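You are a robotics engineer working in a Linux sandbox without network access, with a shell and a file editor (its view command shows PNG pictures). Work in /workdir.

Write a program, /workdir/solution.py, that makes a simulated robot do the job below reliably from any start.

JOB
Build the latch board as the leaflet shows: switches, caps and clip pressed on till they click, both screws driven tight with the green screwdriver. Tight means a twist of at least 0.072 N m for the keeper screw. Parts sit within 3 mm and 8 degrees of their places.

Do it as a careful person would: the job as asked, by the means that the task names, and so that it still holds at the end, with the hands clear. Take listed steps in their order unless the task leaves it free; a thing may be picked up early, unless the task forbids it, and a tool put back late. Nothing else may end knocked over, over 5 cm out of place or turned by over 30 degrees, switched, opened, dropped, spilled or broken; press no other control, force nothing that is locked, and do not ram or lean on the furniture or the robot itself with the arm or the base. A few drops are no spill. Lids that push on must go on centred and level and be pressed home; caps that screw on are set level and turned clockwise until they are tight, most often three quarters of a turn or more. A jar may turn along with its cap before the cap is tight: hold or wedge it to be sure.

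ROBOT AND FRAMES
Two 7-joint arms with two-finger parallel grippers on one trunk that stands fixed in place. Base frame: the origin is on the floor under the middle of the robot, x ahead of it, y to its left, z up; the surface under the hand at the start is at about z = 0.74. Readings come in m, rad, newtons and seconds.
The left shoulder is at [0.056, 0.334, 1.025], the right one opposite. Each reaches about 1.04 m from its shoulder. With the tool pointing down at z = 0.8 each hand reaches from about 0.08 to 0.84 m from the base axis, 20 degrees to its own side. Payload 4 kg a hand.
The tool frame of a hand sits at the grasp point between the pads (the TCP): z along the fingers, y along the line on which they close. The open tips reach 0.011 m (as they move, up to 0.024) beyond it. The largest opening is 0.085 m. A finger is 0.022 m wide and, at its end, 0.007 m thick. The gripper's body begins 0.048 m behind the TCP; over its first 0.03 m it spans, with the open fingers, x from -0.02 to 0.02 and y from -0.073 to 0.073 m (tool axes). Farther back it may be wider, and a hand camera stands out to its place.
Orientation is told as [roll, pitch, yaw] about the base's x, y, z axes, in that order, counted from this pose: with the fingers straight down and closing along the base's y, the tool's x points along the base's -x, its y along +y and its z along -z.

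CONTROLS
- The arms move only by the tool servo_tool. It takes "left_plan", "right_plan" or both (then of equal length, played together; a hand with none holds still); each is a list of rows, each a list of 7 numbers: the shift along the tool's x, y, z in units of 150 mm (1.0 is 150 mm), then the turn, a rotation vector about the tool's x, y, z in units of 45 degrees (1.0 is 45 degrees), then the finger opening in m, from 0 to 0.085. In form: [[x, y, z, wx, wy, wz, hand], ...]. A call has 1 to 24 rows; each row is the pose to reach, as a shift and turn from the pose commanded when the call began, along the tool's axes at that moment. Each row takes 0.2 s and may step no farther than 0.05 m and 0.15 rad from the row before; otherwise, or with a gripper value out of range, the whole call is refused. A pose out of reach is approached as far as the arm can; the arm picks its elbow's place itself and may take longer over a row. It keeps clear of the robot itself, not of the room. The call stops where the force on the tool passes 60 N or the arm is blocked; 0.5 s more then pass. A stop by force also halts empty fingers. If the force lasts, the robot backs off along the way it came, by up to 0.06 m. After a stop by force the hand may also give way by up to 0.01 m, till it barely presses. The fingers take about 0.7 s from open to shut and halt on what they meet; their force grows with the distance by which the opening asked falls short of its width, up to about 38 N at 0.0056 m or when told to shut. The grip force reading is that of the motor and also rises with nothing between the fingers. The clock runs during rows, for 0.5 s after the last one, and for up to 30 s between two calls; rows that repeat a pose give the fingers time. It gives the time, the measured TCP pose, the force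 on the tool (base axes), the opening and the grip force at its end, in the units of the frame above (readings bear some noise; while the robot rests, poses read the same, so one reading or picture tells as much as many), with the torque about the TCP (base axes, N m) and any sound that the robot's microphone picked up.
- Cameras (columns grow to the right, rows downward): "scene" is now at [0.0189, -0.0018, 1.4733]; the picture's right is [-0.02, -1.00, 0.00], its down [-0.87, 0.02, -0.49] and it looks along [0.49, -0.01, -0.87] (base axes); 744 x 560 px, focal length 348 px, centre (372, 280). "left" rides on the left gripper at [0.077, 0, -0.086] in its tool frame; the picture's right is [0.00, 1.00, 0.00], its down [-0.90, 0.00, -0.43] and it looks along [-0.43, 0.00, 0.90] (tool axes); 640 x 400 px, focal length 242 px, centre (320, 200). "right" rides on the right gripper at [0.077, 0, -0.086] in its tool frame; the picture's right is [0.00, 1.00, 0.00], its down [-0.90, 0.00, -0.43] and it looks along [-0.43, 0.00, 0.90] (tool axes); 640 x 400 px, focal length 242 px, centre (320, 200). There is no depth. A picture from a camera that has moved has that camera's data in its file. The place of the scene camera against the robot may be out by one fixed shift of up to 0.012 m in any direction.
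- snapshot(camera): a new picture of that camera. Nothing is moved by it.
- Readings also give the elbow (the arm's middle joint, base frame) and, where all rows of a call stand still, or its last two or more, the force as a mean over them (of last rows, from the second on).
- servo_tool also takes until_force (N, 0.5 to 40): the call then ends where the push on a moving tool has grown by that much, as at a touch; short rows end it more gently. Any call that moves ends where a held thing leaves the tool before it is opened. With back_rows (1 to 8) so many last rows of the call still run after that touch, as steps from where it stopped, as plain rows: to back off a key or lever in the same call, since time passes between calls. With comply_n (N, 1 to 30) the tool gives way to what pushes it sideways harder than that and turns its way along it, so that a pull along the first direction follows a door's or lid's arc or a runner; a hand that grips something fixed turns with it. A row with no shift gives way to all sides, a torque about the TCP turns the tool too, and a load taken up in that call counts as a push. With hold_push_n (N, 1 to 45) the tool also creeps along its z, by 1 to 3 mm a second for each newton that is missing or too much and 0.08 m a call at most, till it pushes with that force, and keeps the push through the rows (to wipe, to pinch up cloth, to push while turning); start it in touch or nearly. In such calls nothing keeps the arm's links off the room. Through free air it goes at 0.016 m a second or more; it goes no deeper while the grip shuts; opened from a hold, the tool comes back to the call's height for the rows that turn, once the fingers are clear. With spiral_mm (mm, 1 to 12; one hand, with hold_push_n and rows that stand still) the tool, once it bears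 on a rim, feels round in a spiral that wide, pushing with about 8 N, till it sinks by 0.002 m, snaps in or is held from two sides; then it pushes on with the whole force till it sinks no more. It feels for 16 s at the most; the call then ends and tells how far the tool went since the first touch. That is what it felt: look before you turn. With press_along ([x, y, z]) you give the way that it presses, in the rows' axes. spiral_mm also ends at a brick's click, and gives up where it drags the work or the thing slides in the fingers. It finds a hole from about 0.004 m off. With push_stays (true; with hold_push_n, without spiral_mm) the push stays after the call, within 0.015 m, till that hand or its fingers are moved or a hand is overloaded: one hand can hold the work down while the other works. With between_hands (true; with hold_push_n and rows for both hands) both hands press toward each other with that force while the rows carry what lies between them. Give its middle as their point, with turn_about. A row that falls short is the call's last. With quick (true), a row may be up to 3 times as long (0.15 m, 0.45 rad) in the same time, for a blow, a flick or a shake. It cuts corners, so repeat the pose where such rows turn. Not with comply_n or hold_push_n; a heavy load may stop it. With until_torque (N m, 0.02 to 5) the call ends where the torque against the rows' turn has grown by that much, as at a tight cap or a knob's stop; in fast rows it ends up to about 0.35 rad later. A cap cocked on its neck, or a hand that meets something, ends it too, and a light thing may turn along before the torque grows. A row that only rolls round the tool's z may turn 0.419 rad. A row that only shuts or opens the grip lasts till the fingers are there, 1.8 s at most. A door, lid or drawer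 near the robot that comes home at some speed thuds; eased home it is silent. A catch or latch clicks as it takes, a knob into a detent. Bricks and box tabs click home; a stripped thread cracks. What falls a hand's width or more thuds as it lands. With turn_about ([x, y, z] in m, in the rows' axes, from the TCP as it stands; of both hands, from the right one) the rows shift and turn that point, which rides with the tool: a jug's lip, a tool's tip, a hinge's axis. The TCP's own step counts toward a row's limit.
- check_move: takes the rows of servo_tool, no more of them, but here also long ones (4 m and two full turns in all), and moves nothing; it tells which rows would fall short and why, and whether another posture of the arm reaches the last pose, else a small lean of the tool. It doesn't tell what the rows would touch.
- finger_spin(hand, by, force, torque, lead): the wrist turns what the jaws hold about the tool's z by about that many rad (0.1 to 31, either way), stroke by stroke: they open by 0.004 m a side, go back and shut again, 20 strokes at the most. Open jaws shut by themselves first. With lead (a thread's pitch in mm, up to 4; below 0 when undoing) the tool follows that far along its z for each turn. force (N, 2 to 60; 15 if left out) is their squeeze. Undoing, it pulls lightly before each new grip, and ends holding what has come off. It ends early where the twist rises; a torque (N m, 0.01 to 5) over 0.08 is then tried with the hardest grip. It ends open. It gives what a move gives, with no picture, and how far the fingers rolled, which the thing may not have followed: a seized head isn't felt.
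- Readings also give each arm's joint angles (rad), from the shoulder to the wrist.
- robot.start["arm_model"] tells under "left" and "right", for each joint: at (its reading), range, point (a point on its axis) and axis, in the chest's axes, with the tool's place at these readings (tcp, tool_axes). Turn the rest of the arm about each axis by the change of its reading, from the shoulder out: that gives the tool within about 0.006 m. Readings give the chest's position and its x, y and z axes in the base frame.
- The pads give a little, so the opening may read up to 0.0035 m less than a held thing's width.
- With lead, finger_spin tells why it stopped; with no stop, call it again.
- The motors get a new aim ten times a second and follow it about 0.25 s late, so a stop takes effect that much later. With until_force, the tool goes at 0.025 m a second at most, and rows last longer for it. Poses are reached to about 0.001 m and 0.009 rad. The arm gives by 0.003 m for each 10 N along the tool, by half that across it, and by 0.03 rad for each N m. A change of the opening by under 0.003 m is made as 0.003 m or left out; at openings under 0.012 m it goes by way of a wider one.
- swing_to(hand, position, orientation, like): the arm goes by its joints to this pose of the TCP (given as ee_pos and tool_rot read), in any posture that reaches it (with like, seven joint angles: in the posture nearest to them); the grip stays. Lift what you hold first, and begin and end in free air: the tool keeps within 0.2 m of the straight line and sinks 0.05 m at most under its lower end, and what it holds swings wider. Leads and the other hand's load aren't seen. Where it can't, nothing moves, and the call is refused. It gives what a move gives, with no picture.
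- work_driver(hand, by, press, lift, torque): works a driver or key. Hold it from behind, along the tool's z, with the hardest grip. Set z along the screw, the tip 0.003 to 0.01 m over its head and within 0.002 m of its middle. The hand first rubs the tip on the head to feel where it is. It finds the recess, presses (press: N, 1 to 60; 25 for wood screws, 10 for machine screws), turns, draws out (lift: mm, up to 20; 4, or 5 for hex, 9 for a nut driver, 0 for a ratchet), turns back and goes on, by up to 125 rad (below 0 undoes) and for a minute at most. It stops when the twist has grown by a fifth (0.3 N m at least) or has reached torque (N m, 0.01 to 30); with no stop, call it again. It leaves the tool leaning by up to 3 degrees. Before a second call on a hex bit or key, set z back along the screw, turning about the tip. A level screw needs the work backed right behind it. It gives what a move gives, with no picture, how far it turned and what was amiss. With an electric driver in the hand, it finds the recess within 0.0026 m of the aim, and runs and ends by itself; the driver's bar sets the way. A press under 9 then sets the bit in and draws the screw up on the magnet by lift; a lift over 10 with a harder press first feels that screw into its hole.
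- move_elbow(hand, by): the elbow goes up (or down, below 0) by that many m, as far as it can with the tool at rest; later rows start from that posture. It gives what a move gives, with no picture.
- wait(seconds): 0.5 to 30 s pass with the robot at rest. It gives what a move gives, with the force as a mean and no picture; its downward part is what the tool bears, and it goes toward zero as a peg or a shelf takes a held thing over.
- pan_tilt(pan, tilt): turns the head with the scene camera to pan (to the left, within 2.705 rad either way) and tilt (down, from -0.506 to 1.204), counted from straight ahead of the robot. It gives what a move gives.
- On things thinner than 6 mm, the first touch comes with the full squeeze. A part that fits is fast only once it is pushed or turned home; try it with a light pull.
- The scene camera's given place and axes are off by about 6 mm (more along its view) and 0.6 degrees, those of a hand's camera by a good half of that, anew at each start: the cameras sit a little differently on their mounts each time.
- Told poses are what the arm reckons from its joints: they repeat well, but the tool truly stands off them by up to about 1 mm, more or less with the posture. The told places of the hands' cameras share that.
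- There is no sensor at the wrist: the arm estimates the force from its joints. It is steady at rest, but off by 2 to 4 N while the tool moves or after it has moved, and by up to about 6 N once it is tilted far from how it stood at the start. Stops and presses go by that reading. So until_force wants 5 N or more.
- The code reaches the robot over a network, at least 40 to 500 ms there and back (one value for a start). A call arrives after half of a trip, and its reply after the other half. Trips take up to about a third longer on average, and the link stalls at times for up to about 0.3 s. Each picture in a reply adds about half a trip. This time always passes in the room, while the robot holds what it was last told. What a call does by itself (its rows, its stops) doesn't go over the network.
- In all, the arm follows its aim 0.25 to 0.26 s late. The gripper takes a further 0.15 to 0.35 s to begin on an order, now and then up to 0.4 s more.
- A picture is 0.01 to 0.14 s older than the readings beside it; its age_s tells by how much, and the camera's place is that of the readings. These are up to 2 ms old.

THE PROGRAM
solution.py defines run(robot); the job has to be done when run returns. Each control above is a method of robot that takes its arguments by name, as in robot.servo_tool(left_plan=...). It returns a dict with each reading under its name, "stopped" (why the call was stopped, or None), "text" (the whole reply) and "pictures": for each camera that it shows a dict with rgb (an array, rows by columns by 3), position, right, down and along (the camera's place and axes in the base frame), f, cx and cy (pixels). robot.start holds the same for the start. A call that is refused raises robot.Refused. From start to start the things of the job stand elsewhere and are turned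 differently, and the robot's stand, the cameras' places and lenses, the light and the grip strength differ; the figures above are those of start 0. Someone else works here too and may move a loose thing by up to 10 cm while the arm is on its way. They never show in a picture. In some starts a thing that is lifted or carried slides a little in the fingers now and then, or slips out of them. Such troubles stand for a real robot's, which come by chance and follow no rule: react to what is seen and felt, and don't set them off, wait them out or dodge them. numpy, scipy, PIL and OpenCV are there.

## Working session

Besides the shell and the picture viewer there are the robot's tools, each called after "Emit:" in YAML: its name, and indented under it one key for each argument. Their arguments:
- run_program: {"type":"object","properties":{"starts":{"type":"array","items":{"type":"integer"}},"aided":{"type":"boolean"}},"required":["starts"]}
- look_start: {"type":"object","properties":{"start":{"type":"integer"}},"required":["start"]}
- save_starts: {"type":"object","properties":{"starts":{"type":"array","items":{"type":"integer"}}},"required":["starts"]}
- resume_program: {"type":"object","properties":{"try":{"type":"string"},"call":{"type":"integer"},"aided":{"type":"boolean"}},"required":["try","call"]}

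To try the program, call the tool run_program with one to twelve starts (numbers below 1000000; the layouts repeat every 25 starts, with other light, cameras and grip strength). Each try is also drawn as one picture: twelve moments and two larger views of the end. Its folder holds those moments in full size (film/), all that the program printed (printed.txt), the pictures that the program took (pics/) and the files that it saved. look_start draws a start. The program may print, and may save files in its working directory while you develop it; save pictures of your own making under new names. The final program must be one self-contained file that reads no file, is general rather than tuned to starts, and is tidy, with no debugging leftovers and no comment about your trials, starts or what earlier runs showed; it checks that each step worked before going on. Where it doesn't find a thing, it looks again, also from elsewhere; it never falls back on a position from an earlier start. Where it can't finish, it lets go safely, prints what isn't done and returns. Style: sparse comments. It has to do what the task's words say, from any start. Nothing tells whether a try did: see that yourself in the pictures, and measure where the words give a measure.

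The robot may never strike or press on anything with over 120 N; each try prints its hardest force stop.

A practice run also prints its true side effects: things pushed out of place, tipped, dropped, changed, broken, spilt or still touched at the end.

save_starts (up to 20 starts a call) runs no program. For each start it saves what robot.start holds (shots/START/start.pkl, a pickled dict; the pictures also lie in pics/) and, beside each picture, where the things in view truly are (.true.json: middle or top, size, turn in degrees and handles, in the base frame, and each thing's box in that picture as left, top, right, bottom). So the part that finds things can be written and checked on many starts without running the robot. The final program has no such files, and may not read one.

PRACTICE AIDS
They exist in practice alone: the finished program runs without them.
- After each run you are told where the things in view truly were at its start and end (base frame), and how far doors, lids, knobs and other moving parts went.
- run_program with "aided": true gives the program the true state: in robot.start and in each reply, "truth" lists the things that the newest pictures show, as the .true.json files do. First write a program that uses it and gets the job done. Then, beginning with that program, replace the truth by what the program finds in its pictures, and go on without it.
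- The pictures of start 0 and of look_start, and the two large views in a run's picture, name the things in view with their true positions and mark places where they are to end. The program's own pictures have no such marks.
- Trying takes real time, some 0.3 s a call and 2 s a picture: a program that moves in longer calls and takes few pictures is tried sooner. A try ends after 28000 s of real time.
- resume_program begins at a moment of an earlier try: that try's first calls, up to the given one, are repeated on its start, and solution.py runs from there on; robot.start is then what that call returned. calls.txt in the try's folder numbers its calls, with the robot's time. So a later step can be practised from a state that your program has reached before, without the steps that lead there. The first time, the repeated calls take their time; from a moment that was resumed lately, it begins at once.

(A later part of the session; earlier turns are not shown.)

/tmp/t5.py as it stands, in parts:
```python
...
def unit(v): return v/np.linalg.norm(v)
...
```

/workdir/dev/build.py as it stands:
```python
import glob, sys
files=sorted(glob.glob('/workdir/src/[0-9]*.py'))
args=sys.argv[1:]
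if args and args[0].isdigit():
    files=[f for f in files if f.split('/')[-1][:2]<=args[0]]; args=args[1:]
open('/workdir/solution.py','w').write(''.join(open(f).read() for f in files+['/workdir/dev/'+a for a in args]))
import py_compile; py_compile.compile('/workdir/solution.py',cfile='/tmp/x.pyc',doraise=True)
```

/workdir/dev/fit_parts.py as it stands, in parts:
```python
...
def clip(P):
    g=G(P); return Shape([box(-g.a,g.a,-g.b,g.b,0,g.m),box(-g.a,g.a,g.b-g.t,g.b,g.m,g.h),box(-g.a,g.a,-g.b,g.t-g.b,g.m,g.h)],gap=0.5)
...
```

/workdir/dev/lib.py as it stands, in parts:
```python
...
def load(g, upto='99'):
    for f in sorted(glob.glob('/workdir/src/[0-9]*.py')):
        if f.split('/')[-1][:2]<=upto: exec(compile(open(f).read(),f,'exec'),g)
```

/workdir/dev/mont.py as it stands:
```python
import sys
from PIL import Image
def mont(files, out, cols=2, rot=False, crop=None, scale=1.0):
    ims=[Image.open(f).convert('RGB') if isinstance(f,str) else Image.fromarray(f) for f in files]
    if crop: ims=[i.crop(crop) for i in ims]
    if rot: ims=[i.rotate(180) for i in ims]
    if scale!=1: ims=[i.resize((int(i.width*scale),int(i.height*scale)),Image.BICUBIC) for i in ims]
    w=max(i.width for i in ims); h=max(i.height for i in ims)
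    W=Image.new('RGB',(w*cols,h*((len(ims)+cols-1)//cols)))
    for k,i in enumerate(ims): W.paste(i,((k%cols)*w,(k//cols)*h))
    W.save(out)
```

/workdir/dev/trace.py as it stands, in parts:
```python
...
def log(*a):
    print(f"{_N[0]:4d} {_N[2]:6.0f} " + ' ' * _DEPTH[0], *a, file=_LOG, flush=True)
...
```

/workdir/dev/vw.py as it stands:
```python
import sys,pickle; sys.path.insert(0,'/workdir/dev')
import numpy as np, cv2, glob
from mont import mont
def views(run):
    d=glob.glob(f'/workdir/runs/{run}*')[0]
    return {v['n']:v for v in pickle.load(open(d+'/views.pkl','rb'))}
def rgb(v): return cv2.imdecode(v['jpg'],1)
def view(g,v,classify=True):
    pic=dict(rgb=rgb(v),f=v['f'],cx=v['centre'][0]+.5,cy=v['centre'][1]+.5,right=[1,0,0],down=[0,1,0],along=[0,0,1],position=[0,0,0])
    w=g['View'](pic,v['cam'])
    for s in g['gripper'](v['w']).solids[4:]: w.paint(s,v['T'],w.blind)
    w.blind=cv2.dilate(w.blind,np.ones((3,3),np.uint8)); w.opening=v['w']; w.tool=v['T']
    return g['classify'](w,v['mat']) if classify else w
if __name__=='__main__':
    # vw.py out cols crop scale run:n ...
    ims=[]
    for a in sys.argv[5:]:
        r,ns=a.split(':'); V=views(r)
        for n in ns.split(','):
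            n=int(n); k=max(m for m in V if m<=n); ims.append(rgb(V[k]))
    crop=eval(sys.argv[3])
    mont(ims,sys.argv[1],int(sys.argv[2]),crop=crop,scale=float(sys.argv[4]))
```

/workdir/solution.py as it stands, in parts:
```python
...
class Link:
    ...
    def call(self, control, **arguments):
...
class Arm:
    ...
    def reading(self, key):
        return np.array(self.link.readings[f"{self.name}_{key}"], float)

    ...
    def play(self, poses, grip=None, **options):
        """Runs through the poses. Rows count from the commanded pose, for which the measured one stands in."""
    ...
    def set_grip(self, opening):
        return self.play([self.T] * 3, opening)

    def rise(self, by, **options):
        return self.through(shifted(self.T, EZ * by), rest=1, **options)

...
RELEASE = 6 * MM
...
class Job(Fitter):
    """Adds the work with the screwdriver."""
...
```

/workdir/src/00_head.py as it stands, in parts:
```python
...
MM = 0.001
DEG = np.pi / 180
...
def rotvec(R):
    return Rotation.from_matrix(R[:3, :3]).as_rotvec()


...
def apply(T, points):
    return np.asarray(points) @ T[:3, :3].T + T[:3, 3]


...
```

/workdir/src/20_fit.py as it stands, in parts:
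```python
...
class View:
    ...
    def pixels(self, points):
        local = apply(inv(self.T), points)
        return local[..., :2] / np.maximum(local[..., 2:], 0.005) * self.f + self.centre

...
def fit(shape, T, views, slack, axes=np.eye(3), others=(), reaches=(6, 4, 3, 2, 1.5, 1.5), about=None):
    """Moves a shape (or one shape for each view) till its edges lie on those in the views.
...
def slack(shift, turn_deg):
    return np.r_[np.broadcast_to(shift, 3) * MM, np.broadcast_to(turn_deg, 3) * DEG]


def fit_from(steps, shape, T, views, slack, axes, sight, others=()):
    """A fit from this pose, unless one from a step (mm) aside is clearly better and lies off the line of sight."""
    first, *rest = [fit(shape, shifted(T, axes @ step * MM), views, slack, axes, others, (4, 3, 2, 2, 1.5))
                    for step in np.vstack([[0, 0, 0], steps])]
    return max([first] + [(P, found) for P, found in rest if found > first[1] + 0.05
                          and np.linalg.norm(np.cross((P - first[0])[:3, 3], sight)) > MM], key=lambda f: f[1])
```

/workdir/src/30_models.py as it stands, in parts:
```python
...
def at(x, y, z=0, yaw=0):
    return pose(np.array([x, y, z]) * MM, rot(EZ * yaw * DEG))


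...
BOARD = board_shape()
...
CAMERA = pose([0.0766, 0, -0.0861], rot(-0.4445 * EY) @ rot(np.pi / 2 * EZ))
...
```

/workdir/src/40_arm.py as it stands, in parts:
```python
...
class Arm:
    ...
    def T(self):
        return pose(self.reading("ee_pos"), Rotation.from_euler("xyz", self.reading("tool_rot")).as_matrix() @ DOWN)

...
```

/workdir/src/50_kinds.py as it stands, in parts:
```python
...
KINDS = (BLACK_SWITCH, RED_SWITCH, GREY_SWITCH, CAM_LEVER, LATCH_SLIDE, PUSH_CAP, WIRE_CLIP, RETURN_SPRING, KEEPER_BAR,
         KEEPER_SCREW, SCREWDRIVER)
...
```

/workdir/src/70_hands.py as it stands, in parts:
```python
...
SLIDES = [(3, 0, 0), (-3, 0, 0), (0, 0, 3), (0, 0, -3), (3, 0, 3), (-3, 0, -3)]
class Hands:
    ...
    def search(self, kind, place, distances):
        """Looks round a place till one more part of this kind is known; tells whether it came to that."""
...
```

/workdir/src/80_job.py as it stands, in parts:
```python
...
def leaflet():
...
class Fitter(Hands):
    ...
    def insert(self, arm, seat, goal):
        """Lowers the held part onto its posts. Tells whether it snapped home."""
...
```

```bash
cd /workdir; awk '/install  <clip/{p=1} /install  <spring/{exit} p{print}' runs/029_start53/log.txt | grep -v "'by':\|inspect" | cut -c1-170 | head -90; for s in 50 52 55 56 58 60 61; do echo $s $(grep -c "approach None" runs/029_start$s/log.txt) $(grep -c " inspect  " runs/029_start$s/log.txt) $(tail -1 runs/029_start$s/log.txt); done
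```

```text
 223    388  install  <clip 72,0>
 223    388   take  clip ..
 223    388    = find (<clip r1 [ 718.8 -261.6] yaw-71 s0.84>)
 223    388    = plan <T R w14/26 lean30 roll0 st1.0 ->0 g[-1.5  0.  24.5]>
 232    407     lose  <clip r1 [ 718.8 -261.6] yaw-71 s0.84>
 232    407      search  clip [ 718.8 -261.6  747. ] (0.26 0.2 0.26)
 234    412      = search True
 234    412    = approach None
 234    412    = find (<clip r1 [ 719.3 -260.5] yaw-71 s0.66>)
 234    412    = plan <T R w14/26 lean30 roll0 st0.9 ->0 g[-1.5  0.  24.5]>
 236    415     lose  <clip r1 [ 719.3 -260.5] yaw-71 s0.66>
 236    415      search  clip [ 719.3 -260.5  747. ] (0.26 0.2 0.26)
 240    422      = search True
 240    422    = approach None
 240    422    = find (<clip r1 [ 719.3 -260.2] yaw-73 s0.80>)
 240    422    = plan <T R w14/26 lean0 roll0 st0.0 ->1 g[ 0.   0.  18.3]>
 242    427    = approach <clip r1 [ 719.  -259.9] yaw-73 s0.80>
 242    427    pick  <clip r1 [ 719.  -259.9] yaw-73 s0.80> <T R w14/26 lean0 roll0 st0.0 ->1 g[ 0.   0.  18.3]>
 244    431     . r 6 {'until_force': 6} [ 719.4 -259.9  762.8] F [-0.5  1.1  3.6] Mz0.27 w26.4 
 247    434      truth in hand [-0.2  1.   0.6] tilt 90
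 247    434    = measure_hold pic247 found 0.1 d[-0.2  0.1  0.1] r[ 0.  -0.3  0.3]
 247    434    lay_down  R [462.  60. 747.][ 0. 90.  0.] 1
 249    441     . r 6 {'until_force': 6} [471.1  60.3 763.5] F [ 0.4  0.2 -0.3] Mz0.27 w13.9 stopped in row 6 (right hand): FORCE
 252    445    = find (<clip r1 [471.  60.] yaw0 s0.80>)
 252    445    = plan <T L w14/26 lean30 roll0 st0.0 ->0 g[-1.5  0.  24.5]>
 257    457    = approach None
 257    457    = find (<clip r2 [471.7  60.9] yaw91 s0.89>)
 257    457    = plan <T R w14/26 lean30 roll0 st0.0 ->0 g[-1.5  0.  24.5]>
 260    466    = approach None
 260    466    = find (<clip r1 [470.3  60. ] yaw0 s0.89>)
 260    466    = plan <T L w14/26 lean30 roll0 st0.0 ->0 g[-1.5  0.  24.5]>
 265    477    = approach None
 265    477    = find (<clip r2 [472.  61.] yaw90 s0.89>)
 265    477    = plan <T R w14/26 lean30 roll0 st0.0 ->0 g[-1.5  0.  24.5]>
 268    487    = approach None
 268    487    = find (<clip r1 [470.3  60. ] yaw-1 s0.89>)
 268    487    = plan <T L w14/26 lean30 roll0 st0.0 ->0 g[-1.5  0.  24.5]>
 273    498    = approach None
 273    498    = find (<clip r2 [471.3  61.3] yaw90 s0.88>)
 273    498    = plan <T R w14/26 lean30 roll0 st0.0 ->0 g[-1.5  0.  24.5]>
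 276    508    = approach None
 276    508    = find (<clip r1 [470.6  60.1] yaw-0 s0.89>)
 276    508    = plan <T L w14/26 lean30 roll0 st0.0 ->0 g[-1.5  0.  24.5]>
 281    519    = approach None
 281    519    = find (<clip r2 [471.4  61.1] yaw91 s0.89>)
 281    519    = plan <T R w14/26 lean30 roll0 st0.0 ->0 g[-1.5  0.  24.5]>
 284    529    = approach None
 284    529    = find (<clip r1 [470.   60.1] yaw0 s0.88>)
 284    529    = plan <T L w14/26 lean30 roll0 st0.0 ->0 g[-1.5  0.  24.5]>
 289    540    = approach None
 289    540    = find (<clip r2 [471.6  61. ] yaw90 s0.89>)
 289    540    = plan <T R w14/26 lean30 roll0 st0.0 ->0 g[-1.5  0.  24.5]>
 292    549    = approach None
 292    549    = find (<clip r1 [470.2  59.8] yaw-1 s0.86>)
 292    549    = plan <T L w14/26 lean30 roll0 st0.0 ->0 g[-1.5  0.  24.5]>
 297    560    = approach <clip r1 [471.8  61.1] yaw1 s0.90>
 297    560    pick  <clip r1 [471.8  61.1] yaw1 s0.90> <T L w14/26 lean30 roll0 st0.0 ->0 g[-1.5  0.  24.5]>
 299    564     . l 6 {'until_force': 6} [485.4  61.  766.4] F [-0.3  0.9  1.6] Mz0.24 w26.4 stopped in row 6 (left hand): FORCE
 302    567      truth in hand [-0.4  0.   1. ] tilt 90
 302    567    = measure_hold pic302 found 0.1 d[-0.3 -0.1  0.2] r[0.  0.5 0.2]
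 302    567    lay_down  L [471.  60. 740.][  -0.   -0. -135.] 0
 304    574     . l 6 {'until_force': 6} [485.2  74.1 762.3] F [ 0.2 -0.1  3.7] Mz-0.03 w13.9 stopped in row 6 (left hand): FORCE
 307    578   !! take Trouble the clip could not be taken
 307    578  !! install Trouble the clip could not be taken
 307    578  recover  the clip could not be taken
 307    578  install  <clip 72,0>
 307    578   take  clip ..
 307    578    = find (<clip r0 [471.  60.] yaw-135 s0.90>)
 307    578    = plan <T L w14/26 lean0 roll0 st0.0 ->-1 g[ 0.   0.  16.3]>
 309    582    = approach <clip r0 [470.9  60.1] yaw-134 s0.96>
 309    582    pick  <clip r0 [470.9  60.1] yaw-134 s0.96> <T L w14/26 lean0 roll0 st0.0 ->-1 g[ 0.   0.  16.3]>
 311    586     . l 5 {'until_force': 6} [471.   59.1 764.3] F [-0.6 -0.2 -0.1] Mz0.25 w26.4 stopped in row 5 (left hand): FORCE
 313    589   = take <T L w14/26 lean0 roll0 st0.0 ->-1 g[ 0.   0.  16.3]>
 313    589   insert  L <clip 72,0> [643.8  -2.1 750.7][  0.1  -0.1 -90. ]
 315    592      truth in hand [-0.5 -0.1  0.1] tilt 0
 315    592    = measure_hold pic315 found 0.3 d[0.2 0.  0.3] r[-0.  -0.9  0. ]
 315    592    = measure_board (pic315) found 0.796 d[ 0.2  0.1 -0.1] r[ 0.  -0.   0.1]
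 317    594    . l 5 {'until_force': 6} [644.7  -1.3 780.9] F [-0.2 -0.4  2. ] Mz0.13 w13.9 stopped in row 4 (left hand): FORCE
 318    606    . l 3 {'hold_push_n': 10, 'spiral_mm': 3} [644.9  -1.9 777. ] F [0.4 1.6 3. ] Mz0.08 w13.9 the left tool went since the first touch: [0.0004, -0.0003, -0.0
 319    608    . l 8 {'hold_push_n': 28} [644.8  -2.4 776.7] F [-10.3   7.8  28.1] Mz0.13 w13.9 
 320    610   = insert False
 323    613    = measure_board (pic323) found 0.782 d[0.  0.3 0. ] r[ 0. -0. -0.]
 323    613   = verify pic323 [-0.9 -0.2 -0.3] r[ 0.   0.2 -0.4]
 323    613   press  <clip 72,0>
 326    617     . l 6 {'until_force': 6} [644.2  -2.5 793.8] F [0.5 0.3 3.1] Mz0.15 w0.0 stopped in row 5 (left hand): FORCE
 326    617    = touch 0.000913
 327    620    . l 8 {'hold_push_n': 30} [644.1  -2.9 792. ] F [-11.7   5.3  29.7] Mz0.19 w0.0 heard: snap
 329    621    = measure_board (pic329) found 0.823 d[-0.1  0.9 -0.2] r[ 0. -0.  0.]
 329    621   = verify pic329 [-0.3 -0.1 -0.5] r[0.1 0.7 0.2]
50 1 8 636 1221 end
52 0 2 607 1146 end
55 7 4 639 1428 end
56 1 3 587 1281 end
58 0 4 596 1184 end
60 3 16 688 1316 end
61 3 24 404 734 end
```

```bash
cd /workdir; python - <<'E'
import glob,re
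import numpy as np
Z=[];tot=0
for f in sorted(glob.glob('runs/029*/log.txt')+glob.glob('runs/024*/log.txt')):
    L=open(f).read().split('\n'); cur=None
    for l in L:
        m=re.search(r'insert  (\w) <(.*?) (-?\d+),(-?\d+)> \[(.*?)\]',l)
        if m:
            z=float(m[5].split()[2]); k=m[2]; base={'cap':759,'spring':758.4,'keeper bar':761,'screw':774}.get(k,750); cur=[m[1],k,z-base,None]; tot+=1
        m=re.search(r'measure_board.*found (\S+) d\[(.*?)\]',l)
        if m and cur and cur[3] is None:
            cur[2]+=float(m[2].split()[2]); cur[3]=float(m[1]); Z.append((cur[0],cur[2],cur[3]))
        if 'spiral_mm' in l and cur:
            print(f[5:16],cur[0],cur[1],round(cur[2],1),cur[3],re.search(r'first touch: (\[.*?\])',l)[1] if 'first touch' in l else l[-60:])
print(tot)
for a in 'LR':
    z=np.array([k[1] for k in Z if k[0]==a]); print(a,z.mean(),z.std(),np.percentile(z,[2,98]))
print(np.percentile([k[2] for k in Z],[1,5,20,50]))
E
```

```text
024_start1/ R cap 0.4 0.77 [-0.0022, -0.0006, 0.0002]
024_start1/ L cap -0.2 0.696 [-0.0021, 0.0015, 0.0002]
024_start1/ R clip -0.3 0.725 [-0.002, -0.0004, 0.0001]
024_start1/ R screw -0.2 0.629 [0.0007, 0.0008, -0.0034]
024_start4/ R grey switch -0.2 0.724 [-0.0011, -0.0019, -0.0066]
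024_start4/ L cap -0.0 0.706 [-0.0016, 0.0014, 0.0002]
024_start4/ R screw -0.4 0.578 [-0.0002, -0.0003, -0.0034]
024_start7/ L cap -0.3 0.633 [0.0, 0.0001, -0.0007]
024_start7/ R clip -0.7 0.754 [0.0, 0.001, -0.0036]
024_start7/ L screw -0.3 0.479 [-0.0007, -0.0016, -0.0033]
029_start50 L cap 0.4 0.635 [-0.0018, 0.0016, -0.0011]
029_start50 L cap 0.5 0.603 [0.0084, 0.001, -0.0048]
029_start52 L cam lever 0.3 0.716 [-0.0019, 0.001, 0.0003]
029_start52 L cam lever 0.2 0.7 [0.0002, 0.0003, -0.0149]
029_start52 L cap 0.5 0.617 [-0.0022, 0.001, 0.0002]
029_start52 L clip 0.1 0.671 [-0.0022, -0.0003, 0.0001]
029_start53 L cam lever 0.4 0.811 [-0.0003, 0.0, -0.0152]
029_start53 L cap 0.5 0.748 [-0.0023, -0.0005, 0.0002]
029_start53 L cap 0.6 0.772 [-0.0023, 0.0003, 0.0002]
029_start53 L clip 0.6 0.796 [0.0004, -0.0003, -0.0039]
029_start56 R clip -0.0 0.708 [0.0006, 0.001, -0.0036]
029_start58 L cam lever -0.1 0.789 [-0.0021, 0.0, -0.0157]
029_start58 R cam lever 0.1 0.663 [-0.0002, 0.0002, -0.0151]
029_start58 L cap -0.0 0.542 [-0.001, 0.0031, -0.0054]
029_start58 R cap 0.6 0.303 [-0.0025, -0.0027, -0.0053]
029_start58 R screw -0.9 0.299 [-0.0034, -0.0002, -0.0034]
029_start60 L cap 0.5 0.706 [-0.0024, 0.0008, 0.0001]
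029_start60 R keeper bar -1.9 0.648 [0.0004, -0.0061, -0.0054]
029_start60 L screw -1.1 0.395 [0.0017, 0.0024, -0.0033]
029_start61 R cap -0.3 0.743 [-0.0021, -0.0002, 0.0003]
029_start61 L screw -0.0 0.497 [-0.0005, -0.0012, -0.0038]
170
L 0.13586956521739402 0.4249249349921436 [-0.9  0.8]
R -0.2039999999999903 0.3845135454917935 [-0.852  0.452]
[0.36372 0.5294  0.6322  0.708  ]
```

```bash
cd /workdir; cat dev/lib.py dev/ed.py dev/r1.py dev/r2.py; cat > /tmp/t1.py <<'E'
import sys,time; sys.path.insert(0,'/workdir/dev')
from lib import load; load(globals())
from vw import views, view as mk
np.set_printoptions(precision=1,suppress=True,linewidth=200)
seats=leaflet()
for run,items in (('029_start60',[(314,11),(323,11),(331,12),(337,12),(389,13)]),('029_start58',[(n,k) for n,k in ()]),):
    V=views(run); home=V[min(n for n in V if V[n]['board'] is not None)]['board']
    for n,k in items:
        v=V[n]; w=mk(globals(),v); B=v['board']
        print(n,[ (t['centre'],t['yaw']) for t in v['truth'] if t['name'].startswith('latch board') and 'centre' in t], B[:3,3]*1000, rotvec(B)/DEG)
        for s in [B]+[home@at(x,y) for x,y in ((0,0),(1.5,1.5),(-1.5,1.5),(1.5,-1.5),(-1.5,-1.5))]:
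            others=[(q.kind.shape,s@q.local) for q in seats[:k]]
            if v['load']: others.append(([q for q in KINDS if q.name==v['load'][0]][0].shape,v['T']@v['load'][1]))
            t=time.time(); T,f=fit(BOARD,s,[w],slack([1.5,1.5,0.3],[0.02,0.02,0.5]),others=others,about=(s@seats[k].local)[:3,3])
            print('   ',T[:3,3]*1000,rotvec(T)/DEG,round(f,2),round(time.time()-t,2))
E
OMP_NUM_THREADS=1 python /tmp/t1.py
```

```text
import glob, sys, pickle
sys.path.insert(0,'/workdir/dev')
from mont import mont
def load(g, upto='99'):
    for f in sorted(glob.glob('/workdir/src/[0-9]*.py')):
        if f.split('/')[-1][:2]<=upto: exec(compile(open(f).read(),f,'exec'),g)
def sub(p,a,b,n=1):
    p={'A':'40_arm','H':'70_hands','J':'80_job','D':'90_driver','S':'55_seeing','B':'60_bench','P':'65_plan','K':'50_kinds','M':'30_models','F':'20_fit'}.get(p,p)
    p=p if '/' in p else f'/workdir/src/{p}.py'
    s=open(p).read(); assert s.count(a)>=1,(p,a); open(p,'w').write(s.replace(a,b) if n==0 else s.replace(a,b,n))


def _resumed(robot, xy, count=99):
    job, seats = Job(robot), leaflet()
    for arm in job.arms: arm.rise(0.03)
    job.bench.seated = [(s.kind.shape, s.local) for s in seats[:count]]
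    def find_board(views, bulky):
        b = job.bench; b.fixture = b.board = at(*xy, 750, -90); job.measure_board(views, b.board[:3, 3])
    job.bench.find_board = find_board
    job.survey()
    return job, seats
def _run(robot):
    job, seats = _resumed(robot, (694, 19.5))
    job.insist(job.mark_driver)
    for s in seats[-2:]: job.insist(job.drive, s)
    job.insist(job.return_driver)
    job.finish()
314 [([0.645, -0.029, 0.756], -90.0)] [643.3 -29.2 749.3] [  0.   -0.1 -90. ]
    [643.8 -29.4 749.2] [  0.   -0.1 -90.1] 0.79 0.06
    [643.8 -29.3 749.5] [ -0.   -0.  -90.2] 0.75 0.05
    [644.1 -31.4 751.6] [ -0.   -0.  -90.1] 0.43 0.05
    [644.1 -28.7 751.6] [ -0.   -0.  -90.1] 0.52 0.05
    [641.7 -31.5 751.3] [ -0.   -0.  -90.2] 0.23 0.05
    [643.8 -29.2 749.6] [ -0.   -0.  -90.2] 0.76 0.06
323 [([0.649, -0.029, 0.759], -89.0)] [643.8 -29.4 749.2] [  0.   -0.1 -90.1]
    [645.2 -29.9 749.3] [  0.   -0.1 -89.9] 0.3 0.06
    [644.8 -29.1 751. ] [ -0.   -0.  -90.6] 0.25 0.06
    [645.  -31.  751.1] [ -0.   -0.  -89.7] 0.25 0.06
    [646.6 -28.9 751.4] [ -0.   -0.  -90.8] 0.35 0.06
    [641.5 -30.9 751.2] [ -0.   -0.  -89.9] 0.22 0.06
    [641.6 -29.2 751.3] [ -0.  -0. -90.] 0.25 0.06
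331 [([0.649, -0.029, 0.759], -89.0)] [645.2 -29.9 749.3] [  0.   -0.1 -90. ]
    [646.9 -28.  748. ] [  0.   -0.1 -89.4] 0.64 0.06
    [643.2 -29.6 751.3] [ -0.   -0.  -90.3] 0.26 0.06
    [646.5 -29.3 751.1] [ -0.   -0.  -89.5] 0.44 0.06
    [646.6 -28.7 750.9] [ -0.   -0.  -89.4] 0.49 0.06
    [641.8 -29.7 751.3] [ -0.   -0.  -90.3] 0.25 0.06
    [641.9 -28.9 751.3] [ -0.   -0.  -90.2] 0.24 0.06
337 [([0.644, -0.03, 0.756], -90.0)] [646.9 -28.  748. ] [  0.   -0.1 -89.4]
    [645.9 -29.7 747.8] [  0.   -0.1 -89.2] 0.22 0.07
    [643.6 -31.1 750.9] [ -0.  -0. -90.] 0.45 0.07
    [643.8 -31.2 751.2] [ -0.  -0. -90.] 0.47 0.07
    [643.6 -31.1 750.9] [ -0.  -0. -90.] 0.5 0.07
    [643.4 -31.  750.6] [ -0.   -0.  -90.1] 0.43 0.07
    [643.4 -31.  750.6] [ -0.   -0.  -90.1] 0.44 0.07
389 [([0.644, -0.03, 0.756], -90.0)] [643.1 -30.1 748.7] [  0.   -0.1 -90.1]
    [643.1 -31.  748.9] [  0.   -0.1 -89.9] 0.39 0.07
    [644.1 -29.7 751. ] [ -0.   -0.  -89.9] 0.43 0.07
    [644.3 -33.1 751.3] [ -0.   -0.  -89.9] 0.32 0.07
    [644.  -29.7 751.1] [ -0.   -0.  -89.9] 0.46 0.07
    [644.3 -33.2 751.2] [ -0.   -0.  -89.8] 0.3 0.07
    [644.1 -29.7 751.1] [ -0.   -0.  -89.9] 0.41 0.07
```

```bash
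cd /workdir; awk '$1>=310 && $1<=323' runs/029_start60/log.txt | cut -c1-190; python dev/vw.py /tmp/a.png 2 None 1.4 029_start60:314,323; python - <<'E'
import sys,glob; sys.path.insert(0,'dev')
from vw import *
for d in sorted(glob.glob('runs/02[49]_*')):
    V=views(d[5:]); last=None; out=[]
    for n in sorted(V):
        t=[t for t in V[n]['truth'] or [] if t['name'].startswith('latch board') and 'centre' in t]
        if t:
            k=t[0]['centre'][2],t[0].get('tilt')
            if k!=last: out.append(f"{n}:{k}")
            last=k
    print(d[5:],' '.join(out))
E
grep -h -A9 "  bed  " runs/029_start5[02368]/log.txt runs/024*/log.txt | grep "touch\|hold_push" | cut -c1-150
```

```text
 310    512     . r 6 {'until_force': 6} [ 695.1 -301.8  762.6] F [-1.   0.5  5.5] Mz0.17 w21.6 
 312    515   = take <T R w10/22 lean0 roll0 st0.0 ->-1 g[ 0.   0.  20.4]>
 312    515   insert  R <spring 84,-30> [ 613.4 -113.2  757.7][  0.   -0.1 -90. ]
 314    519      truth in hand [-0.5 -0.2  1.1] tilt 45
 314    519    = measure_board (pic314) found 0.787 d[ 0.2 -0.1 -0.1] r[ 0.   0.  -0.2]
 316    522    . r 4 {'until_force': 6} [ 613.8 -113.5  777.2] F [0.2 0.2 4.9] Mz0.16 w9.1 
 316    522   = insert False
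 318    524   bed  <spring 84,-30>
 321    529     . r 6 {'until_force': 6} [ 613.8 -113.6  781.8] F [-0.3  0.9  4.3] Mz0.16 w9.1 
 321    529    = touch -0.00138
 322    530   = bed True
 323    530    = measure_board (pic323) found 0.261 d[ 1.6 -0.6  0.1] r[ 0.  -0.   0.2]
 323    530   = verify pic323 [0. 0. 0.] r[0. 0. 0.]
 323    530  install  <keeper bar 0,30>
 323    530   take  keeper bar ..
 323    530    = find (<keeper bar r0 [ 742.2 -114.8] yaw-96 s1.00>)
 323    530    = plan <T R w12/24 lean15 roll0 st0.2 ->-1 g[-0.   0.  24.1]>
024_start1 36:(0.756, 0)
024_start4 20:(0.756, 0)
024_start7 17:(0.756, 0)
029_start50 22:(0.756, 0)
029_start52 20:(0.756, 0)
029_start53 21:(0.756, 0)
029_start55 20:(0.756, 0)
029_start56 19:(0.756, 0)
029_start58 20:(0.756, 0)
029_start59 19:(0.756, 0)
029_start60 24:(0.756, 0) 323:(0.759, 3) 337:(0.756, 0) 660:(0.761, 3)
029_start61 37:(0.756, 0)
 308    535    = touch 0.00298
 309    539    . r 17 {'hold_push_n': 7} [615.2 -10.6 786.6] F [-1.3  1.   6.5] Mz0.06 w0.0 
 313    544    = touch 0.00298
 314    548    . r 17 {'hold_push_n': 7} [615.1 -11.7 782.5] F [0.  0.  7.1] Mz0.19 w0.0 
 318    554    = touch -0.00112
 276    461    = touch -0.00109
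 344    644    = touch -0.000962
 273    528    = touch -0.000975
 282    486    = touch -0.000367
 258    443    = touch 0.00226
 259    447    . r 17 {'hold_push_n': 7} [ 616.2 -213.3  783. ] F [-2.2 -0.1  6.4] Mz0.08 w0.0 
 263    453    = touch -0.00114
 280    510    = touch 0.00297
 281    514    . r 17 {'hold_push_n': 7} [615.6 -63.2 786.6] F [ 0.2 -1.8  7.1] Mz-0.09 w0.0 
 285    520    = touch 0.00267
 286    524    . r 17 {'hold_push_n': 7} [615.4 -63.2 782.9] F [ 1.3 -0.3  0.6] Mz-0.16 w0.0 
 290    530    = touch -0.00123
 287    561    = touch 0.00287
 288    565    . r 17 {'hold_push_n': 7} [666.9 -62.1 786.2] F [1.2 0.  6.9] Mz-0.04 w0.0 
 292    571    = touch -0.00113
```

View /tmp/a.png

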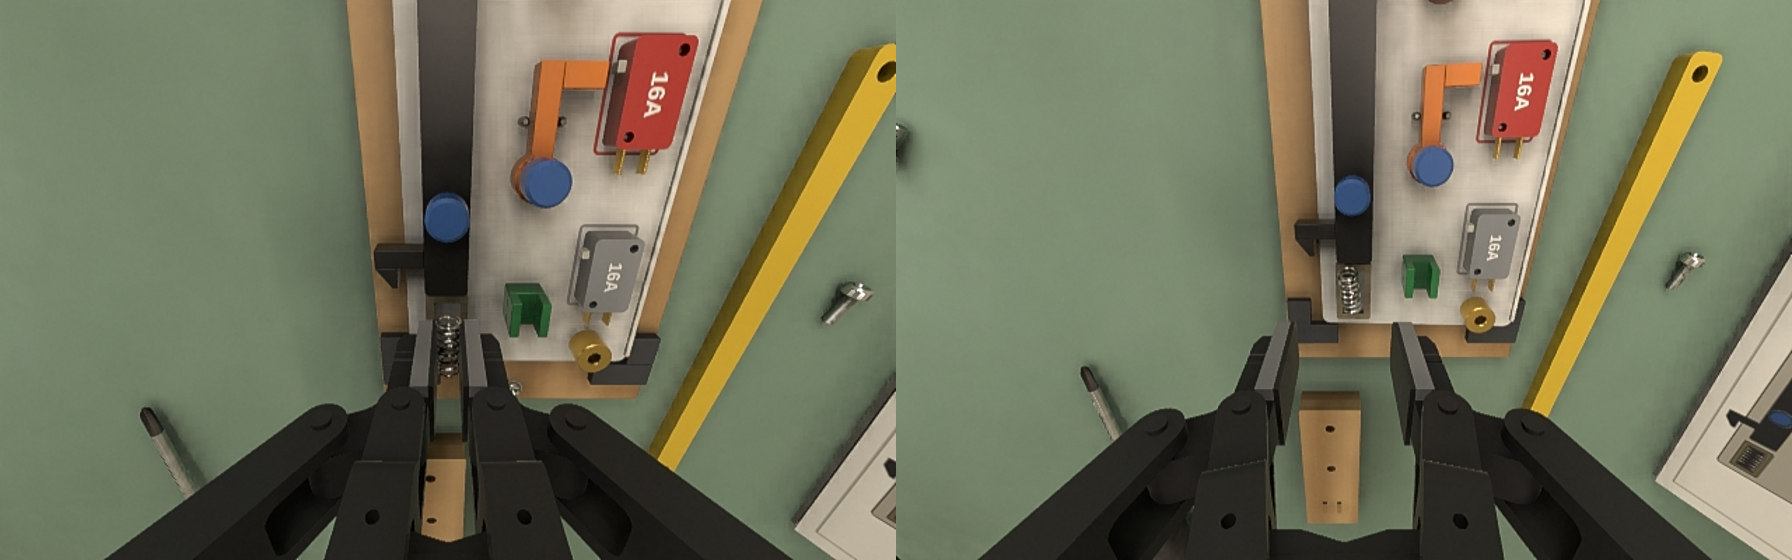

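```bash
cd /workdir; cp solution.py /tmp/solution_dev29.py; cat > dev/r3.py <<'E'


def _run(robot):
    global _VERBOSE
    _VERBOSE = True
    job = Job(robot); arm = job.arms[1]
    log('opening', arm.opening, arm.reading('grip_force'))
    def show():
        log('  grip force', arm.reading('grip_force'), [(t['name'], t['centre'], t.get('tilt')) for t in job.link.call('snapshot', camera='right')['truth'] if 'spring' in t['name'] and 'centre' in t or t['name'] == 'latch board'])
    arm.set_grip(arm.opening + RELEASE); show()
    arm.play([arm.T] * 5); show()
    arm.rise(0.002); show()
    arm.rise(0.033); show()
E
cat dev/trace.py dev/r3.py > dev/_t.py; python dev/build.py _t.py
```

```text
(no output)
```

Emit:
resume_program:
  try: "029_start60"
  call: 316
  aided: true

```text
start 60: the program ran to its end; ended at 527 s after 9 calls; force stops 0; side effects: lb board is still touched; picture: runs/030_start60/film.png
truly, at the start (base frame, m): cam lever middle [0.426, 0.29, 0.744], turned 150.0 degrees; cam lever middle [0.557, 0.301, 0.744], turned 48.0 degrees; latch slide middle [0.682, 0.177, 0.744], turned 140.0 degrees; return spring middle [0.694, -0.169, 0.745], turned -4.0 degrees; keeper bar middle [0.742, -0.115, 0.744], turned 84.0 degrees; black microswitch middle [0.794, 0.27, 0.745], turned 108.0 degrees; red microswitch middle [0.586, 0.228, 0.745], turned -113.0 degrees; grey microswitch middle [0.821, 0.199, 0.745], turned -123.0 degrees; push cap middle [0.515, 0.216, 0.745], turned 161.0 degrees; push cap middle [0.527, 0.07, 0.745], turned -163.0 degrees; push cap middle [0.596, 0.165, 0.745], turned 87.0 degrees; wire clip middle [0.531, -0.243, 0.747], turned 91.0 degrees; keeper screw middle [0.786, -0.108, 0.743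], turned -37.0 degrees; keeper screw middle [0.417, -0.047, 0.743], turned 104.0 degrees; two keycap middle [0.545, 0.384, 0.746], turned -87.0 degrees; zero keycap middle [0.603, 0.384, 0.746], turned -89.0 degrees
truly, at the end (base frame, m): cam lever middle [0.647, -0.042, 0.778], turned -90.0 degrees; cam lever middle [0.648, 0.017, 0.768], turned -90.0 degrees; latch slide middle [0.605, -0.031, 0.776], turned -90.0 degrees; return spring middle [0.614, -0.114, 0.79], turned 90.0 degrees; keeper bar middle [0.742, -0.115, 0.744], turned 84.0 degrees; black microswitch middle [0.673, 0.022, 0.768], turned -90.0 degrees; red microswitch middle [0.672, -0.035, 0.778], turned -90.0 degrees; grey microswitch middle [0.672, -0.092, 0.787], turned -90.0 degrees; push cap middle [0.614, -0.064, 0.792], turned 141.0 degrees; push cap middle [0.644, 0.006, 0.78], turned 27.0 degrees; push cap middle [0.644, -0.053, 0.79], turned 154.0 degrees; wire clip middle [0.643, -0.101, 0.793], turned -90.0 degrees; keeper screw middle [0.786, -0.108, 0.743], turned -37.0 degrees; keeper screw middle [0.417, -0.047, 0.743], turned 104.0 degrees; latch board middle [0.646, -0.031, 0.778], turned -90.0 degrees; screw rest middle [0.605, -0.245, 0.749], turned -90.0 degrees
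```

```bash
cd /workdir; cut -c1-230 runs/030_start60/log.txt; ls runs/030_start60/pics; python - <<'E'
import sys,glob; sys.path.insert(0,'dev')
from mont import mont
mont(sorted(glob.glob('runs/030_start60/pics/*right.png'))[-4:],'/tmp/a.png',4,crop=(220,150,420,350),scale=2.2)
E
```

```text
   1      0  opening 0.0091 42.5
   2    523  . r 3  [ 613.7 -113.7  774.6] F [1.2 1.5 0.7] Mz-0.06 w16.9 
   3    523    grip force 17.1 [('return spring', [0.613, -0.113, 0.756], 92), ('latch board', [0.645, -0.03, 0.756], 0)]
   4    525  . r 5  [ 613.7 -113.8  775.1] F [ 0.4  0.7 -0.1] Mz0.22 w16.9 
   5    525    grip force 16.1 [('return spring', [0.613, -0.113, 0.756], 94), ('latch board', [0.646, -0.03, 0.757], 0)]
   6    526  . r 2  [ 613.5 -113.9  776.8] F [ 0.2  0.9 -2.1] Mz0.14 w16.9 
   7    526    grip force 16.8 [('return spring', [0.613, -0.113, 0.758], 94), ('latch board', [0.646, -0.03, 0.758], 1)]
   8    527  . r 2  [ 613.7 -114.5  811. ] F [ 0.4  0.5 -1. ] Mz0.12 w16.9 
   9    527    grip force 17.0 [('return spring', [0.614, -0.114, 0.79], 77), ('latch board', [0.646, -0.031, 0.778], 9)]
   9    527  end
361_scene.json
361_scene.png
363_right.json
363_right.png
365_right.json
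365_right.png
367_right.json
367_right.png
369_right.json
369_right.png
```

View /tmp/a.png

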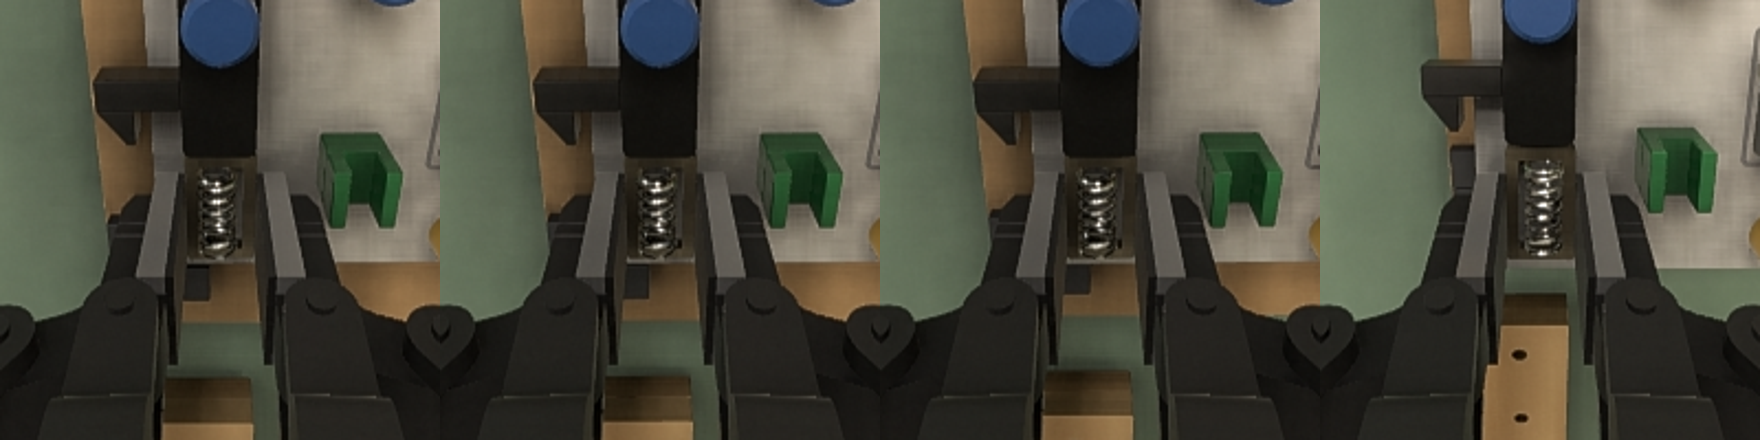

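```bash
cd /workdir; for s in 50 52 55 56 58 60; do echo == $s; grep -A7 "withdraw" runs/029_start$s/log.txt | grep -v "truth in\|fetch\|drive " | cut -c1-150 | head -9; done; grep "report" runs/029_start5[0268]/log.txt | awk '{$1="";print}' | cut -c1-70 | head -40 | column -c 200
```

```text
== 50
 502    927   withdraw  L <screw -94,30>
 517    953    = true_up found 0.504 tip [  0.2   0.6 156.7] d[-0.7 -0.5  2.4] r[0.1 0.2 0. ]
 528    977   = measure_board (pic525 pic528) found 0.575 d[-0.4 -0.1  0. ] r[-0.   0.  -0.1]
--
 608   1168   withdraw  L <screw 94,30>
 611   1174  return_driver 
 611   1174   hand_over  L
 619   1186    = measure_driver found 0.5 tip [ -0.1   0.5 155.2] d[-0.4  0.3  0.9] r[-0.  -0.2  0. ]
 620   1191    . r 20 {'until_force': 10} [500.3   3.2 864.7] F [-1.7 -0.2  1.7] Mz0.12 w55.1 
== 52
 475    858   withdraw  L <screw -94,30>
 490    885    = true_up found 0.549 tip [ -2.1   1.2 159.3] d[-0.6 -0.8  2.4] r[ 0.4  0.1 -0. ]
 501    909   = measure_board (pic498 pic501) found 0.518 d[-0.9 -0.3  0.2] r[-0.   0.  -0.3]
--
 579   1091   withdraw  L <screw 94,30>
 582   1098  return_driver 
 582   1098   hand_over  L
 590   1110    = measure_driver found 0.52 tip [ -2.4   0.8 157.4] d[-0.3  0.1 -0.6] r[-0.1 -0.3  0. ]
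 591   1115    . r 20 {'until_force': 10} [500.1   3.1 866. ] F [-1.2 -0.9  1.5] Mz-0.24 w54.9 
== 55
 493   1045   withdraw  L <screw -94,30>
 506   1073    = true_up found 0.415 tip [  0.5  -0.6 157. ] d[ 0.3 -1.2  2.6] r[0.7 0.1 0. ]
 516   1100   = measure_board (pic513 pic516) found 0.648 d[-1.6 -0.8 -0.2] r[ 0.  -0.  -0.7]
--
 613   1367   withdraw  L <screw 94,30>
 616   1374  return_driver 
 616   1374   hand_over  L
 623   1390    = measure_driver found 0.515 tip [ -0.    0.8 154.4] d[-0.5  0.4  0.3] r[-0.1 -0.1  0. ]
 624   1396    . r 20 {'until_force': 10} [499.2   2.3 864.4] F [-0.7  0.8  0.1] Mz-0.26 w54.9 
== 56
 450    939   withdraw  R <screw -94,30>
 462    967    = true_up found 0.445 tip [  0.7   0.3 156.2] d[1.2 1.  0.4] r[-0.4  0.3 -0. ]
 469    988   = measure_board (pic466 pic469) found 0.582 d[-1.6 -0.5  0.1] r[ 0.   0.  -0.5]
--
 547   1189   withdraw  R <screw 94,30>
 550   1196  return_driver 
 550   1196   hand_over  R
 555   1209    = measure_driver found 0.498 tip [  0.2   0.3 154.9] d[-0.5 -0.1 -0.2] r[ 0.  -0.2 -0. ]
 556   1215    . l 20 {'until_force': 10} [499.6  -4.  865.9] F [ 1.6 -1.4 -0.5] Mz-0.06 w54.9 
== 58
 459    873   withdraw  R <screw -94,30>
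 471    897    = true_up found 0.458 tip [  0.5  -3.3 155.8] d[ 0.8 -0.7  0.3] r[-0.1  0.3 -0. ]
 478    916   = measure_board (pic475 pic478) found 0.525 d[ 0.9 -0.2 -0.1] r[-0.  0. -0.]
--
 556   1103   withdraw  R <screw 94,30>
 559   1109  return_driver 
 559   1109   hand_over  R
 564   1119    = measure_driver found 0.556 tip [  0.7  -0.  155.4] d[ 0.2  0.5 -0.2] r[-0.2  0.  -0. ]
 565   1124    . l 20 {'until_force': 10} [500.2  -3.  865.3] F [-0.2  0.1  1.4] Mz-0.02 w55.2 
== 60
 544    998   withdraw  R <screw -94,30>
 559   1025    = true_up found 0.41 tip [ -3.1  -1.4 155.5] d[-2.1 -1.1  0.5] r[ 0.1 -0.5  0. ]
 568   1045   = measure_board (pic565 pic568) found 0.488 d[-0.2  0.   0. ] r[ 0.  -0.  -0.4]
--
 638   1216   withdraw  R <screw 94,30>
 641   1223    . r 6 {'until_force': 10} [ 672.  -124.5  925.8] F [ 0.8  0.  -0.5] Mz0.22 w29.6 
 644   1230    . r 6 {'until_force': 10} [ 672.1 -124.   926. ] F [0.  0.5 0.6] Mz0.23 w29.1 
 647   1236  return_driver 
 647   1236   hand_over  Rbash: column: command not found
```

```bash
cd /workdir; cat > /tmp/t2.py <<'E'
import sys,time; sys.path.insert(0,'/workdir/dev')
from lib import load; load(globals())
from vw import views, view as mk
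np.set_printoptions(precision=1,suppress=True,linewidth=200)
V=views('029_start50'); out=[]
for n in (248,252):
    v=V[n]; w=mk(globals(),v); B=v['board']
    x,y=np.meshgrid(np.arange(-140,140,0.25),np.arange(70,-70,-0.25))
    uv=w.pixels(apply(B,np.dstack([x,y,np.full(x.shape,-4.)])*MM)).astype(np.float32)
    im=cv2.remap(w.rgb,uv[...,0],uv[...,1],cv2.INTER_CUBIC).clip(0,255).astype('u1')
    for k in range(-140,140,10): im[:8,(k+140)*4]=255 ; 
    for k in range(-70,70,10): im[(k+70)*4,:8]=255
    out.append(im)
mont(out,'/tmp/a.png',1)
# found of held parts
import collections
F=collections.defaultdict(list)
for r in ('029_start50','029_start52','029_start55','029_start56','029_start58','029_start61'):
    V=views(r)
    for n,v in V.items():
        if v['load'] and v['load'][0]!='screwdriver':
            k=[q for q in KINDS if q.name==v['load'][0]][0]; w=mk(globals(),v,False); R=v['T'][:3,:3]; L=v['load'][1]
            sight=unit(apply(L,k.middle)-CAMERA[:3,3])
            T,f=fit_from(SLIDES,k.shape,v['T']@L,[w],slack([1,1.5,.4],[.3,.7,1]),R,R@sight); F[k.name].append(round(f,2))
for k in F: print(k,sorted(F[k]))
E
OMP_NUM_THREADS=1 python /tmp/t2.py
```

```text
Traceback (most recent call last):
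  File "/tmp/t2.py", line 14, in <module>
    mont(out,'/tmp/a.png',1)
    ^^^^
NameError: name 'mont' is not defined
```

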